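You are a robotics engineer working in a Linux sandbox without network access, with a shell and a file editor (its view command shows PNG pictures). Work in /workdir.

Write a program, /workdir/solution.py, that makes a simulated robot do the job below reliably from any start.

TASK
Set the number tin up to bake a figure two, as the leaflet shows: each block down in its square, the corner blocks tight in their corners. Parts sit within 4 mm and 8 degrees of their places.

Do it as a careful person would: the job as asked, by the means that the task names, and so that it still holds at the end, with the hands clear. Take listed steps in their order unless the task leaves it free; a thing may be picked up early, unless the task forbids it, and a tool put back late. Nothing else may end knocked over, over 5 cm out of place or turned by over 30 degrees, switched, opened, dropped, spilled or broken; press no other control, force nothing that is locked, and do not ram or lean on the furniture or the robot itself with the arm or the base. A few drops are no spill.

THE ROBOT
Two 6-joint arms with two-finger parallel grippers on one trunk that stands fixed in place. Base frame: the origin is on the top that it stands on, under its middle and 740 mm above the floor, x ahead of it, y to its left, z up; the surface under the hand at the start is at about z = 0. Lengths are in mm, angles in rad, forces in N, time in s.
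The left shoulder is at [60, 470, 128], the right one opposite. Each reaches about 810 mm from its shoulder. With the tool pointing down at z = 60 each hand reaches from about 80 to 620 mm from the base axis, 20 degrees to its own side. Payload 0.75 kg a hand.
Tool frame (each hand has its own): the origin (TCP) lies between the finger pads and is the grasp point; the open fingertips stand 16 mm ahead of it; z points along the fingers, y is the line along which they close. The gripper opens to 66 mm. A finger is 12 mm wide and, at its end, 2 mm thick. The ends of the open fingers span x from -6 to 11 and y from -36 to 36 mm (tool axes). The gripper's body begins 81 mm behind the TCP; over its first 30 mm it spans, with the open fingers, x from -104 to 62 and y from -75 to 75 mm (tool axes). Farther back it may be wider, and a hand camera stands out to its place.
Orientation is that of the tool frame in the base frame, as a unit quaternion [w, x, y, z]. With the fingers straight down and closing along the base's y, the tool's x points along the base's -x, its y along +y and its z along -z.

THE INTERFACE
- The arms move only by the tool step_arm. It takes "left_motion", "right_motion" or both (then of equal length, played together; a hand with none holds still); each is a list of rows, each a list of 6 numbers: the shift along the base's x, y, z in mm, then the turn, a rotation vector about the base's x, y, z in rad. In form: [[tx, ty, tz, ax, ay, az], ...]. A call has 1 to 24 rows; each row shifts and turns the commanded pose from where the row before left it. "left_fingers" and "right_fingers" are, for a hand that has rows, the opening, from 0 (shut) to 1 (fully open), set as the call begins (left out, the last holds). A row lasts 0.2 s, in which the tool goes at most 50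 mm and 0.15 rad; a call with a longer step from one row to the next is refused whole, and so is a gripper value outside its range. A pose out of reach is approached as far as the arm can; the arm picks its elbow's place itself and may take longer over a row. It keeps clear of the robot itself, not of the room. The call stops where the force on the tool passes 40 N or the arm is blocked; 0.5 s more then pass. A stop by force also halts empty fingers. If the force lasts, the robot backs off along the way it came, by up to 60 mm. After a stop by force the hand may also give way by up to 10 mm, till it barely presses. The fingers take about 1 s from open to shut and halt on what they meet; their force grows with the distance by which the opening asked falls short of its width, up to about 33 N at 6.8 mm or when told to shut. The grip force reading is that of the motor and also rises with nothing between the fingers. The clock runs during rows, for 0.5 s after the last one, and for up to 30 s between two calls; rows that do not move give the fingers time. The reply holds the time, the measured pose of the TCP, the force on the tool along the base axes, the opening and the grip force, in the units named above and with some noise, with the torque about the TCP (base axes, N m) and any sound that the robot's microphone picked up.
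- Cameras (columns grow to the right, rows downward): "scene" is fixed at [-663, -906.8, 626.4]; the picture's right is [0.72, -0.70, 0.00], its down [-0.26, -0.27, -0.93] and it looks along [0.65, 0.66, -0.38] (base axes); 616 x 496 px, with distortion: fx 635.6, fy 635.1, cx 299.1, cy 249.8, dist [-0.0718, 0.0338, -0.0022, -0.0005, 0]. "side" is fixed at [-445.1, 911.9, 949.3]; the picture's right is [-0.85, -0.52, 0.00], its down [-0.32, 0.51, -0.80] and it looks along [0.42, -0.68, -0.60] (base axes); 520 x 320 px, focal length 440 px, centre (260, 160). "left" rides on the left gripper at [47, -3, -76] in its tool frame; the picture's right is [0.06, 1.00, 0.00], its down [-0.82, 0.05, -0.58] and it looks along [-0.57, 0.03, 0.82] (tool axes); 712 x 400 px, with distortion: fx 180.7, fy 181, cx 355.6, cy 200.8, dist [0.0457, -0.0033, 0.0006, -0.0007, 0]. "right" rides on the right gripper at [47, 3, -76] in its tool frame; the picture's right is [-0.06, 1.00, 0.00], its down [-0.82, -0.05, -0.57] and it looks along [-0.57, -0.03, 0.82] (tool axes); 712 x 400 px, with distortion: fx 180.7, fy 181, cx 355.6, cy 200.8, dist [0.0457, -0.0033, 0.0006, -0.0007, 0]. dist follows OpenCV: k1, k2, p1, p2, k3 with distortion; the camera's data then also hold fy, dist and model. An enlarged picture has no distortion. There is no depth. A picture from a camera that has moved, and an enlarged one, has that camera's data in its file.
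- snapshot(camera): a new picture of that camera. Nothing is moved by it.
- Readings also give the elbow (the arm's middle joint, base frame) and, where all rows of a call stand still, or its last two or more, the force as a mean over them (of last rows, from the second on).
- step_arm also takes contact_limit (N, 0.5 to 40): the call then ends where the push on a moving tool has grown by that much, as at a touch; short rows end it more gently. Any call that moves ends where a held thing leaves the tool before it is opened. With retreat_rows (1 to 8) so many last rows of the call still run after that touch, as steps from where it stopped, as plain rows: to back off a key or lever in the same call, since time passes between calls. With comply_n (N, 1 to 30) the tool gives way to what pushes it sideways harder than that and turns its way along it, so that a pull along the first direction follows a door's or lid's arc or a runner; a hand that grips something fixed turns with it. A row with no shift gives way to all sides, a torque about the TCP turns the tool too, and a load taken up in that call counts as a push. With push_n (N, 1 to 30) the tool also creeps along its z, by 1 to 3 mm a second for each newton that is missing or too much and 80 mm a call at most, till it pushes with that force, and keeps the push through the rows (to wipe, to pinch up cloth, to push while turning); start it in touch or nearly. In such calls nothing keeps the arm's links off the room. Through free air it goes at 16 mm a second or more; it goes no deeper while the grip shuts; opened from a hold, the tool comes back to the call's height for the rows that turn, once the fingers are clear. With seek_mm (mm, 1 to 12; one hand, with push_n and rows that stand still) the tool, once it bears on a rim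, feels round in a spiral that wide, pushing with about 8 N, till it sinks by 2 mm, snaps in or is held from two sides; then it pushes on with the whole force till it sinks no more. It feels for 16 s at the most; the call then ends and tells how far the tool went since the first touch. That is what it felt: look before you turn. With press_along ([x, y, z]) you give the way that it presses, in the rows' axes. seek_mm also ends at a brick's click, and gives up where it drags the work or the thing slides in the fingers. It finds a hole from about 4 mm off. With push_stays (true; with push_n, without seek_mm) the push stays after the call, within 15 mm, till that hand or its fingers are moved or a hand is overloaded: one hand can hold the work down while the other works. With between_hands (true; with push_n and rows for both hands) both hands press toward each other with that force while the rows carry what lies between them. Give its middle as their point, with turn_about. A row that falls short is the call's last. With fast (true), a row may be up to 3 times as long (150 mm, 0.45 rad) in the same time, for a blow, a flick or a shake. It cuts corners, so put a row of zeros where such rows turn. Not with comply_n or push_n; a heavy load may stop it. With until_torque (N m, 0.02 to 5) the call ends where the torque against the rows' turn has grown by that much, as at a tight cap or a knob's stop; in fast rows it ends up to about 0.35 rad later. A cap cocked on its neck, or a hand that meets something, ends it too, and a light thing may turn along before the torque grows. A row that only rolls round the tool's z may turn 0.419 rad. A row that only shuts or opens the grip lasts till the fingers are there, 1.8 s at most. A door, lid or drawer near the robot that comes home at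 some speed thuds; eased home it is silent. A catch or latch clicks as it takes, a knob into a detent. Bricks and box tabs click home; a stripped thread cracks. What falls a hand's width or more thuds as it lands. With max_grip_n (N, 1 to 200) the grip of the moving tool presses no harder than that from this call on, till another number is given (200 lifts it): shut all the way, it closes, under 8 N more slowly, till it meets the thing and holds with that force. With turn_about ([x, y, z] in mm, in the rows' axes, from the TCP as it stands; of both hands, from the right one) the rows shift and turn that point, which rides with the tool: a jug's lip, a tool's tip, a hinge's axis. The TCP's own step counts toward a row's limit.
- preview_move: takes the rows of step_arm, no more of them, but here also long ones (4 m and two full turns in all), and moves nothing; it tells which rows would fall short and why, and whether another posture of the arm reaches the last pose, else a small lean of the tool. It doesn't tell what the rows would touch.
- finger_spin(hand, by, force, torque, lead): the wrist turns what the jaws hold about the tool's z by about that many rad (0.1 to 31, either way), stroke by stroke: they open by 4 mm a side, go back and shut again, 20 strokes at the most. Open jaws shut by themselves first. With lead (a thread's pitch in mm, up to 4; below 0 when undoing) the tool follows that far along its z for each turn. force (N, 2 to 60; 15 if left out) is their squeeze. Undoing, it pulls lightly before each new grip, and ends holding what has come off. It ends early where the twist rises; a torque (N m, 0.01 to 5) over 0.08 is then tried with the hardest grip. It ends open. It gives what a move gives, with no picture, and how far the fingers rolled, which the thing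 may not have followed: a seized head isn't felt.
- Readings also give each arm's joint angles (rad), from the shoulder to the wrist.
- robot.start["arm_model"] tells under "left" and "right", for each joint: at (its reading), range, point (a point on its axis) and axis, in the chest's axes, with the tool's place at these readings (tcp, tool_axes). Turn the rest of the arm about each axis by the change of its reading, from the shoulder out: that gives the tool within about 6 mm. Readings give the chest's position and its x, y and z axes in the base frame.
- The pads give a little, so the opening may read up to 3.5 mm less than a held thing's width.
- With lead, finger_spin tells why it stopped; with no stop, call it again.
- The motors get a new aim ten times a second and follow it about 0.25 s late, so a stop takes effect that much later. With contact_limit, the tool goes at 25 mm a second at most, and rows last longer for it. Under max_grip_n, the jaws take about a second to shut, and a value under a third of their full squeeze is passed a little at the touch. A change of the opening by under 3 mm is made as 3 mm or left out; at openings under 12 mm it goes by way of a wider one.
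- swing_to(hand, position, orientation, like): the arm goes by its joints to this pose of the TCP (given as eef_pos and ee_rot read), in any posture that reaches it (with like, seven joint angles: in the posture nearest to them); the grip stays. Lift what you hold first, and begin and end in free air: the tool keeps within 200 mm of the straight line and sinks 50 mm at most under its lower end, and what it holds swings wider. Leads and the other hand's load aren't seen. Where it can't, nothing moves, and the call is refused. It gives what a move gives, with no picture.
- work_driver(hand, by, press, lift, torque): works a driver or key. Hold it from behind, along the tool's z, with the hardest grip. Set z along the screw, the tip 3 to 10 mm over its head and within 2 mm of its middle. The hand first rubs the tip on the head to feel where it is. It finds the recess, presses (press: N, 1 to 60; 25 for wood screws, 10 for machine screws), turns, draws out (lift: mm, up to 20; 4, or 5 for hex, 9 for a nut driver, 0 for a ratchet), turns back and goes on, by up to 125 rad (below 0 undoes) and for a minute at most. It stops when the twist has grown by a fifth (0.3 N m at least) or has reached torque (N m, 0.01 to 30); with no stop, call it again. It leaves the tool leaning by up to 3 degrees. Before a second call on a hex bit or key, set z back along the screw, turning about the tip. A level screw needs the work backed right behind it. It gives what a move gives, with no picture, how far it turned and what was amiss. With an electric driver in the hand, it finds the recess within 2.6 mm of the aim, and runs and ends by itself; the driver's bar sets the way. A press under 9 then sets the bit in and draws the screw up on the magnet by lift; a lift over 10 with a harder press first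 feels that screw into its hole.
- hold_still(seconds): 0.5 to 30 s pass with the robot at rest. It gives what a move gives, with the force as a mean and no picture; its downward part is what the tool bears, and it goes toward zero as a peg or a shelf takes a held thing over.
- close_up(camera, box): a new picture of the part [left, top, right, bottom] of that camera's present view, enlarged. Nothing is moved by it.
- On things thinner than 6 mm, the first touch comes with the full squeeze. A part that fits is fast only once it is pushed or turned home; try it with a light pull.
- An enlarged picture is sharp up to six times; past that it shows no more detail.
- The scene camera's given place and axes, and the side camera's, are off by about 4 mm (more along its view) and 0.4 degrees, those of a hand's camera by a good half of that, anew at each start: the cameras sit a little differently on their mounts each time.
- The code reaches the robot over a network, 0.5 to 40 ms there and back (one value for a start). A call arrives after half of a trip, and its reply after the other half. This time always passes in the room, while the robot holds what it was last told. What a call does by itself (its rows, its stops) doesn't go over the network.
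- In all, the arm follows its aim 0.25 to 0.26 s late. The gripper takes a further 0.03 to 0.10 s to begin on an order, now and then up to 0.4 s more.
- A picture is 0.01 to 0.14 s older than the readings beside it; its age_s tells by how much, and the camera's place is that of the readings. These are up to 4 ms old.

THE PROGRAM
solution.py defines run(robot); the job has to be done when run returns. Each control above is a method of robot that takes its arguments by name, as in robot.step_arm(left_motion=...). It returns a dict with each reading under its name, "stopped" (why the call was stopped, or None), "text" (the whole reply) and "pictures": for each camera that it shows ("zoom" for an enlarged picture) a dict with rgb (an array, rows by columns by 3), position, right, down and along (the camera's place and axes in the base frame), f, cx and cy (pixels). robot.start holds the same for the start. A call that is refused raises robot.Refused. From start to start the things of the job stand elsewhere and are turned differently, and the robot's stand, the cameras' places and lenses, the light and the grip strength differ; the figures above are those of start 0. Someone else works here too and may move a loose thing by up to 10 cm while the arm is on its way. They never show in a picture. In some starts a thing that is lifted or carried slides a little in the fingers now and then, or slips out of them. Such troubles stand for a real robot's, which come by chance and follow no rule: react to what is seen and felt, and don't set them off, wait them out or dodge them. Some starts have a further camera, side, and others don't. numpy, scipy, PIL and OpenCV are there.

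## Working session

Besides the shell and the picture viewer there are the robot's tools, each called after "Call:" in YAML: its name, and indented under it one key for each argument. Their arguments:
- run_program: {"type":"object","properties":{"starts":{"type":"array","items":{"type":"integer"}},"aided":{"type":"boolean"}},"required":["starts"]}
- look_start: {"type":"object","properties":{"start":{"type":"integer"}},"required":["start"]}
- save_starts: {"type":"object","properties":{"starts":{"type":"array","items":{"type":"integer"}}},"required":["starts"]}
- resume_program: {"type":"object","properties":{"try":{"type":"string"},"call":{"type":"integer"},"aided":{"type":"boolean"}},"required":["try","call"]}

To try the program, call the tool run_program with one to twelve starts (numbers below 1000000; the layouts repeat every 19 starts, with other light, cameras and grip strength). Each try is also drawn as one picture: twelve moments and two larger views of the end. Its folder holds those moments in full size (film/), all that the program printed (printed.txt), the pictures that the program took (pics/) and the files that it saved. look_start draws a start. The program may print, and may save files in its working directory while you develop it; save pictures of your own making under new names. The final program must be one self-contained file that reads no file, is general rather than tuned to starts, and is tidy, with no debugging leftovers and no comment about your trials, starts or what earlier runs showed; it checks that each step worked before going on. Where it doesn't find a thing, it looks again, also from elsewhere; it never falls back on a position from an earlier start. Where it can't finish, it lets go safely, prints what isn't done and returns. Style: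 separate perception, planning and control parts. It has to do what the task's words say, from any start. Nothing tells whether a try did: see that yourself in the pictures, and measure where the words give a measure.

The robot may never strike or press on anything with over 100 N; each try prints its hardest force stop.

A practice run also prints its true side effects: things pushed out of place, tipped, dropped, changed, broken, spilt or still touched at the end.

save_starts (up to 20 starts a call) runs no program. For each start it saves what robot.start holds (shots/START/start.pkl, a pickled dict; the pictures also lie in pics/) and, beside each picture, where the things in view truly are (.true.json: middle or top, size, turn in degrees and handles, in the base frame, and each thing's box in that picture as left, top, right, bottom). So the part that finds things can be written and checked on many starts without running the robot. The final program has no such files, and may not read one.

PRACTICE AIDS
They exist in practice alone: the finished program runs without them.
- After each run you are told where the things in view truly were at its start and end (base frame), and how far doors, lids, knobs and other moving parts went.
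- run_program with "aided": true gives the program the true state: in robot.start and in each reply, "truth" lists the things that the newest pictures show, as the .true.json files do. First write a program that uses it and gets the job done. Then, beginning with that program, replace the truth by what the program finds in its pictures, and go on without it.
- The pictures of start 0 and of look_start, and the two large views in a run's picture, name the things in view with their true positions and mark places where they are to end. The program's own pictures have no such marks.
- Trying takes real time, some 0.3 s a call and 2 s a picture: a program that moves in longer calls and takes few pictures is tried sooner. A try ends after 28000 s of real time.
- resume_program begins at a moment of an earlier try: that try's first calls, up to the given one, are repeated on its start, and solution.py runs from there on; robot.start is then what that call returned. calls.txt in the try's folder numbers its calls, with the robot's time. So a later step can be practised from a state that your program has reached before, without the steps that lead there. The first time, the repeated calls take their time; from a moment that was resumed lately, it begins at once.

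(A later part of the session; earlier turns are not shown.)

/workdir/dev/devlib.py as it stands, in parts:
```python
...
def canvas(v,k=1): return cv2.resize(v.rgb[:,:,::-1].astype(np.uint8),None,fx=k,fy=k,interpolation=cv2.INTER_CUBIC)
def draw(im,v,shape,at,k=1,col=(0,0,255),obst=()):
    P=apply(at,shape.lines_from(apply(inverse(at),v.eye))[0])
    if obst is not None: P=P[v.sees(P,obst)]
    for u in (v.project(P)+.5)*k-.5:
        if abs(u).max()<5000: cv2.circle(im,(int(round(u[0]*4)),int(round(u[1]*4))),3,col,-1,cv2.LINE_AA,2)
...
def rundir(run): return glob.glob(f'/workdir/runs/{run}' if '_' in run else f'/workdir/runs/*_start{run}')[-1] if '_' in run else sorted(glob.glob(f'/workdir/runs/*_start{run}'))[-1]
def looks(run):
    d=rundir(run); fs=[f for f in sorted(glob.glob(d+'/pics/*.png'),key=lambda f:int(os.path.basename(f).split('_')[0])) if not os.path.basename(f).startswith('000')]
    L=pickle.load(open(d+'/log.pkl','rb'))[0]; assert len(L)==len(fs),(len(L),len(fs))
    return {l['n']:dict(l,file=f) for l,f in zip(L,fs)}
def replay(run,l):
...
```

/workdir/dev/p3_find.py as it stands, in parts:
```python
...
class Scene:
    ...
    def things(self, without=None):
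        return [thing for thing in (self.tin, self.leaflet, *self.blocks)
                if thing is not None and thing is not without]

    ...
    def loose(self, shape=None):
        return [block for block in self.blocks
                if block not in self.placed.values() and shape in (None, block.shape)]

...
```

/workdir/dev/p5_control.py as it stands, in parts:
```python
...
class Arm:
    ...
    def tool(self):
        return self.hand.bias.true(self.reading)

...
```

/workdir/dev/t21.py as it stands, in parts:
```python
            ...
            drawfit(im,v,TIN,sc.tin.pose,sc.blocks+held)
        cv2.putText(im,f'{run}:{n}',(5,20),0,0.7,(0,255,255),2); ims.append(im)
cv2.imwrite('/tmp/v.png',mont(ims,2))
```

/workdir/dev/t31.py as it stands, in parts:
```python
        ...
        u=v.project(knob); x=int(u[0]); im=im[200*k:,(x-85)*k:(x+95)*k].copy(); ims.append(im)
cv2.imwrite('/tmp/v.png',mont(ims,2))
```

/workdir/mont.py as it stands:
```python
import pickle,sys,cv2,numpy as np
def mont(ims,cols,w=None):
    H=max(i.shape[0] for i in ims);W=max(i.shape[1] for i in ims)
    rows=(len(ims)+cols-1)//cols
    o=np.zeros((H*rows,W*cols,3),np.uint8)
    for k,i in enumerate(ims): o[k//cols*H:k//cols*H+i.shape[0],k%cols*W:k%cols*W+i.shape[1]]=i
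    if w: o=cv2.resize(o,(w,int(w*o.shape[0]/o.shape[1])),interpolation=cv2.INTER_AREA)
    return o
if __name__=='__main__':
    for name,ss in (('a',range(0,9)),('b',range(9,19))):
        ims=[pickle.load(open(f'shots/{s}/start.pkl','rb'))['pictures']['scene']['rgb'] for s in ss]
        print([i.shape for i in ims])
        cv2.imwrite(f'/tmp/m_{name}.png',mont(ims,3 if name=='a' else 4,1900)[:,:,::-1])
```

```bash
cd /workdir/dev; cat > t37.py <<'E'
from devlib import *
ims=[]
for a in sys.argv[1:]:
    run,ns=a.split(':'); L=looks(run); K=sorted(L)
    for n in map(int,ns.split(',')):
        v,sc,load=replay(run,L[n]); im=canvas(v)
        for b in sc.loose(): draw(im,v,b.shape,b.pose,1,(255,120,0),sc.things(b))
        if load: draw(im,v,load.shape,v.tool@load.pose,1,(255,120,0),sc.things())
        if n!=K[-1]:
            _,s2,l2=replay(run,L[K[K.index(n)+1]])
            for b in s2.loose(): draw(im,v,b.shape,b.pose,1,(0,0,255),s2.things(b))
            if l2 and load: draw(im,v,l2.shape,v.tool@l2.pose,1,(0,0,255),s2.things())
        cv2.putText(im,f'{run}:{n}',(5,20),0,0.7,(0,255,255),2); ims.append(im)
cv2.imwrite('/tmp/v.png',mont(ims,2))
E
python t37.py 015_start0:298,305,326,330
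```

```text
(no output)
```

View /tmp/v.png

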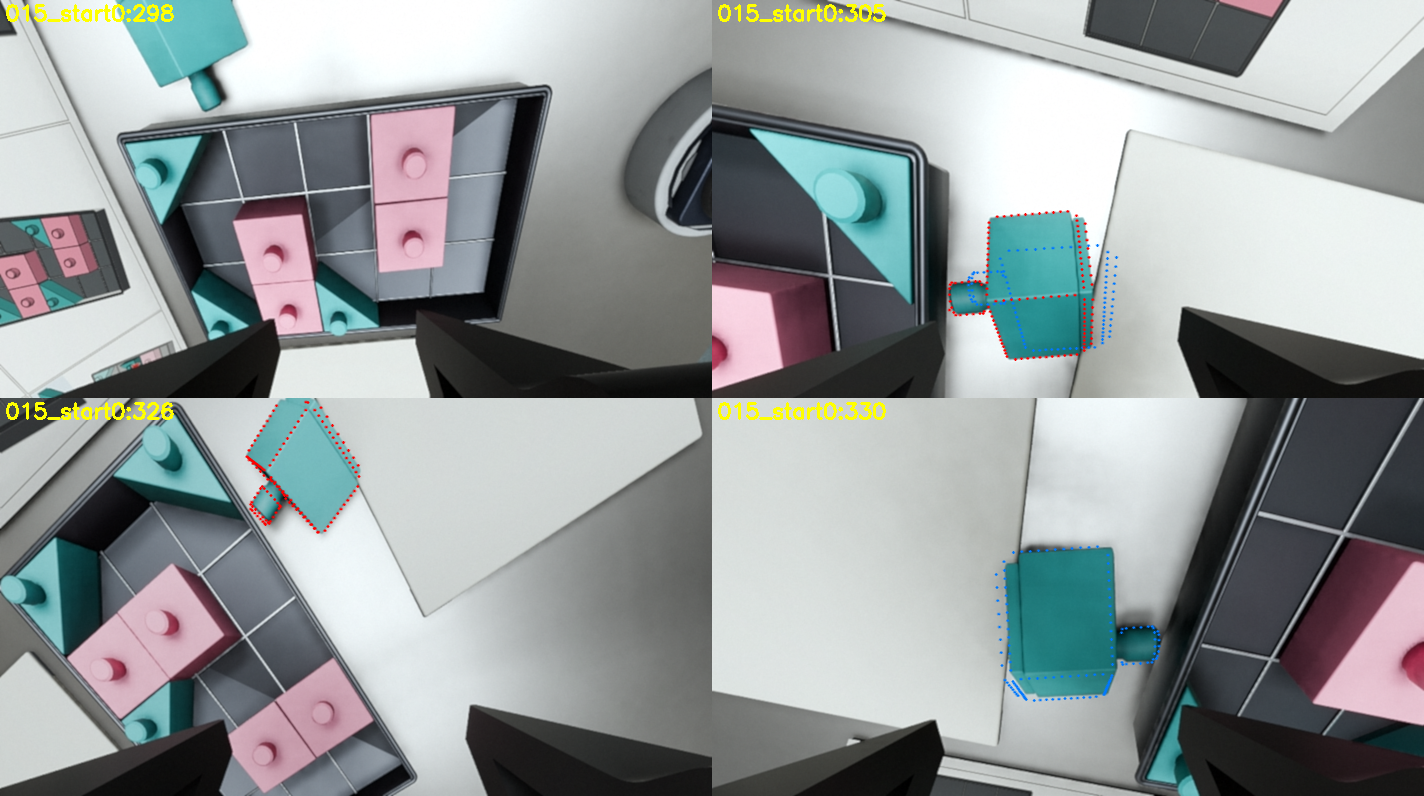

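```bash
cd /workdir/dev; sed -n '/pic 284/,/pic 312/p;/pic 349/,/pic 365/p' /workdir/runs/015_start14/log.txt | grep -v 'seat\|worths' | cut -c1-150; python - <<'E'
from devlib import *
print(sorted(looks('015_start14'))[88:135])
E
```

```text
    [pic 284]
      corner at [ 392. -313.   22.] worth -0.40 moved [-18.1   3.  -15.3] [ -1.4 -15.8   9.2]
      corner at [ 151. -221.   13.] worth 0.75 moved [-1.5 -1.2  1.8] [0.8 1.1 1.5]
      unseen corner [ 392. -313.   22.] tilt 97 shown 1.00 again False
      new corner [ 430. -346.   18.] tilt 89
Trying again: the corner is no longer where it was.
    [pic 287]
      corner at [ 430. -346.   18.] worth 0.82 moved [ 0.6 -2.9 -3.4] [-0.7  1.8  0.9]
middle left corner: right cost 16.6 width 15.0 tilt 45 from [ 431. -349.   14.] leaning 91
    [pic 290]
      corner at [ 431. -349.   14.] worth 0.91 moved [-1.3  2.   3.6] [ 0.7 -1.5 -0.7]
    [pic 292]
      corner at [ 430. -347.   18.] worth 0.88 moved [ 0.5 -0.2  0.1] [ 0.2 -0.  -0.1]
    [pic 294]
      corner at [ 430. -347.   18.] worth 0.87 moved [ 0.4 -0.1  0.3] [ 0.3  0.2 -0.2]
   grasp miss [0.2 0.4 0.5]
   width 13.1
    [pic 297]
      held near worth 0.57
      held worth 0.57 moved [-4.1 -0.4  8.2] [ 1.2 -0.6 -1.7]
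   to (array([289.,  62.,   6.]), 0)
    [pic 300]
      held worth 0.62 moved [12.1  5.5 13.4] [-6.7 16.1 -0.1]
      tin near hits 75 support 0.59 doubt 1.00
      tin hits 129 support 1.00 moved [ 1.4 -4.2  1.8] [-1.6  0.1  1.5]
   z 98: off aim [13.  -1.2 -2.6] [ -4.8 -14.8  -6.1]
    [pic 302]
      held worth 0.63 moved [-0.2 -0.  -0.1] [-0.1  0.1  0. ]
      tin hits 168 support 0.99 moved [-0.2  0.9 -0.8] [0.5 0.1 0.2]
   z 60: off aim [ 1.7 -0.6  2.2] [-0.1 -0.  -0.9]
    [pic 305]
      held worth 0.78 moved [ 2.5 -3.7 -6.3] [ 3.7 -0.1  0.4]
      tin hits 121 support 0.99 moved [ 0.6 -0.3 -0.3] [ 0.  -0.1  0. ]
   z 15: off aim [-0.8  3.2 10.5] [ 3.8 -0.3  1.5]
Trying again: the block met something on its way into the tin.
    [pic 309]
      held worth 0.82 moved [-0.8 -0.3 -0.3] [ 0.3 -0.2  0.5]
    [pic 315]
      corner at [ 302. -220.   31.] worth 0.96 moved [0.8 0.  3.4] [ 1.   0.6 -0.6]
    [pic 317]
      tin near hits 221 support 0.57 doubt 1.00
      tin hits 405 support 0.93 moved [-3.   3.8  1. ] [ 1. -0. -0.]
middle left corner: right cost 6.4 width 15.0 tilt 20 from [ 302. -221.   34.] leaning 2
    [pic 321]
      corner at [ 149. -222.   16.] worth 0.68 moved [ 2.  -2.6  0.4] [-1.5 -1.8  0.6]
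      corner at [ 302. -221.   34.] worth 0.96 moved [ 0.3 -3.6 -1.5] [-2.2  0.2  0.3]
      unseen corner [ 151. -225.   15.] tilt 91 shown 1.00 again True
    [pic 323]
      corner at [ 303. -223.   33.] worth 0.86 moved [ 0.2 -0.3  0.3] [-0.3  0.2 -0. ]
    [pic 325]
      corner at [ 303. -223.   34.] worth 0.83 moved [ 0.   0.2 -0.6] [0.3 0.1 0. ]
   grasp miss [0.7 0.1 0.1]
   width 13.4
    [pic 328]
      held worth 0.90 moved [-0.5  0.5  1.4] [0.6 0.4 1.2]
   to its place
    [pic 331]
      held worth 0.81 moved [ 0.4 -0.4  0.4] [0.3 0.5 0.2]
      tin hits 146 support 0.97 moved [ 2.9  0.5 -0.1] [-0.3 -0.4 -0.1]
   z 98: off aim [-3.3 -0.8 -0.8] [-0.1  0.5 -0.2]
    [pic 333]
      held worth 0.76 moved [-0.1 -0.   0.1] [ 0.1  0.1 -0. ]
      tin hits 123 support 0.93 moved [ 0.2 -0.3  0. ] [-0. -0. -0.]
   z 60: off aim [-0.9  1.1 -2.5] [-0.2 -0.1  0.3]
    [pic 336]
      held worth 0.68 moved [-0.2 -0.1 -0.3] [-0.  -0.  -0.2]
      tin hits 80 support 0.94 moved [ 0.1 -0.4  0.3] [-0.1  0.   0. ]
   z 16: off aim [ 0.1 -1.   0.7] [ 0.3 -0.2  0. ]
    [pic 338]
      held worth 0.70 moved [-0.1  0.1  0.2] [-0.1 -0.2 -0. ]
      tin hits 72 support 0.93 moved [ 0.2 -0.1 -0.1] [ 0. -0. -0.]
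   z 10: off aim [-0.6  0.6  0.1] [0.2 0.1 0.1]
   settled [1.1 0.6 3. ]
   pressed [ 0.1 -0.6 -2. ]
    [pic 344]
      held worth 0.65 moved [0.4 0.8 0.9] [-1.   1.7 -0.7]
      tin hits 64 support 0.90 moved [-0.1 -0.  -0.1] [-0.   0.1  0. ]
   z 4: off aim [ 0.8  1.5 -2.7] [-1.7  1.1  1. ]
    [pic 347]
      tin hits 70 support 0.94 moved [-0.1  0.  -0.1] [-0. -0. -0.]
    [pic 349]
    [pic 349]
      tin near hits 104 support 0.83 doubt 0.17
      tin near hits 104 support 0.83 doubt 0.17
      tin hits 104 support 0.83 moved [-0.1  0.1  0.2] [0.1 0.1 0.1]
      tin hits 104 support 0.83 moved [-0.1  0.1  0.2] [0.1 0.1 0.1]
middle right corner: left cost 14.9 width 15.0 tilt 45 from [ 151. -225.   15.] leaning 91
middle right corner: left cost 14.9 width 15.0 tilt 45 from [ 151. -225.   15.] leaning 91
    [pic 354]
    [pic 354]
      corner at [ 151. -225.   15.] worth 0.38 moved [ 13.8 -13.7  -5.2] [-4.8 -6.5  1.5]
      corner at [ 151. -225.   15.] worth 0.38 moved [ 13.8 -13.7  -5.2] [-4.8 -6.5  1.5]
      unseen corner [ 156. -222.   18.] tilt 91 shown 0.91 again True
      unseen corner [ 156. -222.   18.] tilt 91 shown 0.91 again True
    [pic 356]
    [pic 356]
      corner at [ 156. -222.   18.] worth 0.91 moved [-1.6  0.4 -2. ] [ 0.1  0.2 -0.6]
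      corner at [ 156. -222.   18.] worth 0.91 moved [-1.6  0.4 -2. ] [ 0.1  0.2 -0.6]
    [pic 358]
    [pic 358]
      corner at [ 155. -221.   16.] worth 0.86 moved [ 0.2  0.3 -0.4] [-0.3 -0.4  0.4]
      corner at [ 155. -221.   16.] worth 0.86 moved [ 0.2  0.3 -0.4] [-0.3 -0.4  0.4]
   grasp miss [4.8 6.3 2.2]
   grasp miss [4.8 6.3 2.2]
    [pic 360]
    [pic 360]
      corner at [ 155. -221.   16.] worth 0.79 moved [-0.2  0.1  0.1] [ 0.  -0.   0.1]
      corner at [ 155. -221.   16.] worth 0.79 moved [-0.2  0.1  0.1] [ 0.  -0.   0.1]
   grasp miss [4.3 4.8 2.1]
   grasp miss [4.3 4.8 2.1]
    [pic 362]
    [pic 362]
      corner at [ 154. -221.   16.] worth 0.81 moved [-0.1 -0.   0.1] [-0.1 -0.  -0.1]
      corner at [ 154. -221.   16.] worth 0.81 moved [-0.1 -0.   0.1] [-0.1 -0.  -0.1]
   grasp miss [4.3 4.8 2.2]
   grasp miss [4.3 4.8 2.2]
Trying again: the hand does not get to the corner.
Trying again: the hand does not get to the corner.
    [pic 367]
    [pic 367]
      corner at [ 154. -221.   16.] worth 0.75 moved [-4.7  1.8 -4.1] [1.2 0.  1.4]
      corner at [ 154. -221.   16.] worth 0.75 moved [-4.7  1.8 -4.1] [1.2 0.  1.4]
middle right corner: right cost 15.0 width 15.0 tilt 45 from [ 149. -220.   12.] leaning 91
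middle right corner: right cost 15.0 width 15.0 tilt 45 from [ 149. -220.   12.] leaning 91
    [pic 372]
    [pic 372]
      corner at [ 149. -220.   12.] worth 0.93 moved [ 3.8 -1.6 -1.4] [-0.4  2.5 -0.2]
      corner at [ 149. -220.   12.] worth 0.93 moved [ 3.8 -1.6 -1.4] [-0.4  2.5 -0.2]
    [pic 374]
    [pic 374]
      corner at [ 154. -221.   11.] worth 0.92 moved [0.2 0.1 0.6] [-0.  0. -0.]
      corner at [ 154. -221.   11.] worth 0.92 moved [0.2 0.1 0.6] [-0.  0. -0.]
    [pic 376]
    [pic 376]
      corner at [ 154. -221.   12.] worth 0.80 moved [ 0.2 -0.2  0.7] [-0.3 -0.2 -0. ]
      corner at [ 154. -221.   12.] worth 0.80 moved [ 0.2 -0.2  0.7] [-0.3 -0.2 -0. ]
   grasp miss [1.4 0.2 1. ]
   grasp miss [1.4 0.2 1. ]
   width 13.4
   width 13.4
    [pic 379]
    [pic 379]
      held worth 0.78 moved [-0.1  0.7  1.9] [-0.6  0.5 -0.1]
      held worth 0.78 moved [-0.1  0.7  1.9] [-0.6  0.5 -0.1]
   to (array([ 138., -223.,    4.]), 0)
   to (array([ 138., -223.,    4.]), 0)
    [pic 383]
    [pic 383]
      held worth 0.80 moved [ 0.9 -0.1  0.5] [ 0.2  0.3 -0.1]
      held worth 0.80 moved [ 0.9 -0.1  0.5] [ 0.2  0.3 -0.1]
    [pic 389]
    [pic 389]
      corner at [ 150. -220.   29.] worth 0.96 moved [ 0.5 -1.2 -2.6] [0.9 1.3 0.4]
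      corner at [ 150. -220.   29.] worth 0.96 moved [ 0.5 -1.2 -2.6] [0.9 1.3 0.4]
middle right corner: right cost 3.0 width 15.0 tilt 0 from [ 151. -222.   26.] leaning 2
middle right corner: right cost 3.0 width 15.0 tilt 0 from [ 151. -222.   26.] leaning 2
    [pic 393]
    [pic 393]
      corner at [ 151. -222.   26.] worth 0.73 moved [ 2.3 -0.1 -1.7] [-0.3 -1.4  0.2]
      corner at [ 151. -222.   26.] worth 0.73 moved [ 2.3 -0.1 -1.7] [-0.3 -1.4  0.2]
    [pic 395]
    [pic 395]
      corner at [ 153. -222.   25.] worth 0.89 moved [ 0.9 -0.7 -0.1] [-0.3 -0.   0. ]
      corner at [ 153. -222.   25.] worth 0.89 moved [ 0.9 -0.7 -0.1] [-0.3 -0.   0. ]
    [pic 397]
    [pic 397]
      corner at [ 154. -222.   24.] worth 0.86 moved [0.1 0.  0.2] [0.4 0.1 0.1]
      corner at [ 154. -222.   24.] worth 0.86 moved [0.1 0.  0.2] [0.4 0.1 0.1]
   grasp miss [1.  0.6 0.8]
   grasp miss [1.  0.6 0.8]
   width 13.4
   width 13.4
    [pic 400]
    [pic 400]
      held worth 0.83 moved [-0.3 -0.4  1.7] [0.2 0.3 0.5]
      held worth 0.83 moved [-0.3 -0.4  1.7] [0.2 0.3 0.5]
   to its place
   to its place
    [pic 404]
    [pic 404]
      held worth 0.81 moved [ 0.  -0.2 -0.1] [0.  0.1 0. ]
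      held worth 0.81 moved [ 0.  -0.2 -0.1] [0.  0.1 0. ]
      tin near hits 141 support 0.62 doubt 1.00
      tin near hits 141 support 0.62 doubt 1.00
      tin hits 238 support 0.99 moved [-5.2 -0.9 -0.3] [-0.1  0.8  0.1]
      tin hits 238 support 0.99 moved [-5.2 -0.9 -0.3] [-0.1  0.8  0.1]
   z 98: off aim [ 2.3  1.1 -1.5] [ 0.2 -0.7 -0.1]
   z 98: off aim [ 2.3  1.1 -1.5] [ 0.2 -0.7 -0.1]
    [pic 406]
    [pic 406]
      held worth 0.83 moved [ 0.1  0.4 -0. ] [0.1 0.2 0. ]
      held worth 0.83 moved [ 0.1  0.4 -0. ] [0.1 0.2 0. ]
      tin hits 183 support 0.99 moved [ 0.3 -0.3  0. ] [0. 0. 0.]
      tin hits 183 support 0.99 moved [ 0.3 -0.3  0. ] [0. 0. 0.]
   z 60: off aim [0.7 0.4 1.5] [ 0.4 -0.   0.4]
   z 60: off aim [0.7 0.4 1.5] [ 0.4 -0.   0.4]
    [pic 408]
    [pic 408]
      held worth 0.74 moved [ 0.2 -0.4 -0.2] [0.1 0.2 0.1]
      held worth 0.74 moved [ 0.2 -0.4 -0.2] [0.1 0.2 0.1]
      tin hits 101 support 0.94 moved [ 0.  -0.3  0.2] [-0.1 -0.   0. ]
      tin hits 101 support 0.94 moved [ 0.  -0.3  0.2] [-0.1 -0.   0. ]
   z 16: off aim [1.3 0.4 0.2] [ 0.3  0.  -0.4]
   z 16: off aim [1.3 0.4 0.2] [ 0.3  0.  -0.4]
    [pic 410]
    [pic 410]
      held worth 0.77 moved [-0.2  0.1  0.1] [-0.1 -0.1  0.2]
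      held worth 0.77 moved [-0.2  0.1  0.1] [-0.1 -0.1  0.2]
      tin hits 93 support 0.98 moved [-0.1  0.1 -0.3] [0. 0. 0.]
      tin hits 93 support 0.98 moved [-0.1  0.1 -0.3] [0. 0. 0.]
   z 10: off aim [ 1.1 -0.4  0.1] [-0.3 -0.1 -0.2]
   z 10: off aim [ 1.1 -0.4  0.1] [-0.3 -0.1 -0.2]
   settled [-0.1 -0.2  0.5]
   settled [-0.1 -0.2  0.5]
   pressed [-0.5  0.1 -1.3]
   pressed [-0.5  0.1 -1.3]
    [pic 414]
    [pic 414]
      held worth 0.77 moved [-1.5  0.8 -1.8] [-0.8 -2.  -0.4]
      held worth 0.77 moved [-1.5  0.8 -1.8] [-0.8 -2.  -0.4]
      tin hits 81 support 0.96 moved [-0.1  0.1  0.3] [-0.  -0.1 -0. ]
      tin hits 81 support 0.96 moved [-0.1  0.1  0.3] [-0.  -0.1 -0. ]
   z 4: off aim [ 0.3 -2.3  0.1] [-1.4 -1.2  0.1]
   z 4: off aim [ 0.3 -2.3  0.1] [-1.4 -1.2  0.1]
    [pic 417]
    [pic 417]
      tin hits 84 support 0.98 moved [ 0.1 -0.  -0. ] [ 0.  0. -0.]
      tin hits 84 support 0.98 moved [ 0.1 -0.  -0. ] [ 0.  0. -0.]
    [pic 419]
    [pic 419]
      tin hits 156 support 0.99 moved [-0.3  0.2 -0.2] [-0.   0.1 -0. ]
      tin hits 156 support 0.99 moved [-0.3  0.2 -0.2] [-0.   0.1 -0. ]
    [pic 423]
    [pic 423]
      tin hits 339 support 0.88 moved [2.5 2.3 0.2] [ 0.4 -0.5 -0.1]
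      tin hits 339 support 0.88 moved [2.5 2.3 0.2] [ 0.4 -0.5 -0.1]
[245, 248, 250, 256, 259, 262, 265, 267, 269, 272, 274, 280, 284, 287, 290, 292, 294, 297, 300, 302, 305, 309, 315, 317, 321, 323, 325, 328, 331, 333, 336, 338, 344, 347, 349, 354, 356, 358, 360, 362, 367, 372, 374, 376, 379, 383, 389]
```

```bash
cd /workdir/dev; python t37.py 015_start14:297,300,302,305,358,362; python - <<'E'
from devlib import *
L,M=pickle.load(open(rundir('015_start14')+'/log.pkl','rb'))
for n,k,r in M:
    if 355<=n<=362: print(n,np.array(r['left_eef_pos']),np.array(r['left_joint angles']),np.array(r['left_contact_force']),np.array(r['left_elbow']),np.sum(k['left_motion'],0)[:3].round(1),r['text'][:0])
l=looks('015_start14')
for n in (297,300,302,305):
    print(n,[(t['centre'],t['tilt']) for t in l[n]['truth'] if t['name'].startswith('corner tin') and t['tilt']>5 or t['name'].startswith('corner tin') and t['centre'][2]>39])
E
```

```text
355 [ 140.5 -175.1   48.9] [ 1.61  0.85  0.    1.03 -0.78  0.87  1.23] [0.2 7.7 0.7] [ 48.8 206.  281. ] [ 17.  -25.8 -33.9] 
357 [ 134.7 -191.3   24.2] [ 1.61  0.93  0.    0.95 -0.78  0.83  1.22] [-0.3  3.3  1.7] [ 48.  194.1 259.1] [ -5.9 -15.7 -23.9] 
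359 [ 133.1 -191.9   24.1] [ 1.62  0.94  0.    0.95 -0.79  0.83  1.23] [0.1 5.5 1.5] [ 47.  193.1 257.9] [-4.3  0.  -1.3] 
361 [ 133.1 -191.9   24. ] [ 1.62  0.94  0.    0.95 -0.79  0.83  1.23] [0.  4.7 1.6] [ 47.  193.1 257.9] [-3.4 -0.  -0.7] 
297 [([146.0, -214.0, 0.0], 90), ([434.0, -357.0, 117.0], 80)]
300 [([146.0, -214.0, 0.0], 90), ([288.0, 66.0, 136.0], 14)]
302 [([146.0, -214.0, 0.0], 90), ([288.0, 63.0, 106.0], 5)]
305 [([146.0, -214.0, 0.0], 90), ([286.0, 63.0, 62.0], 6)]
```

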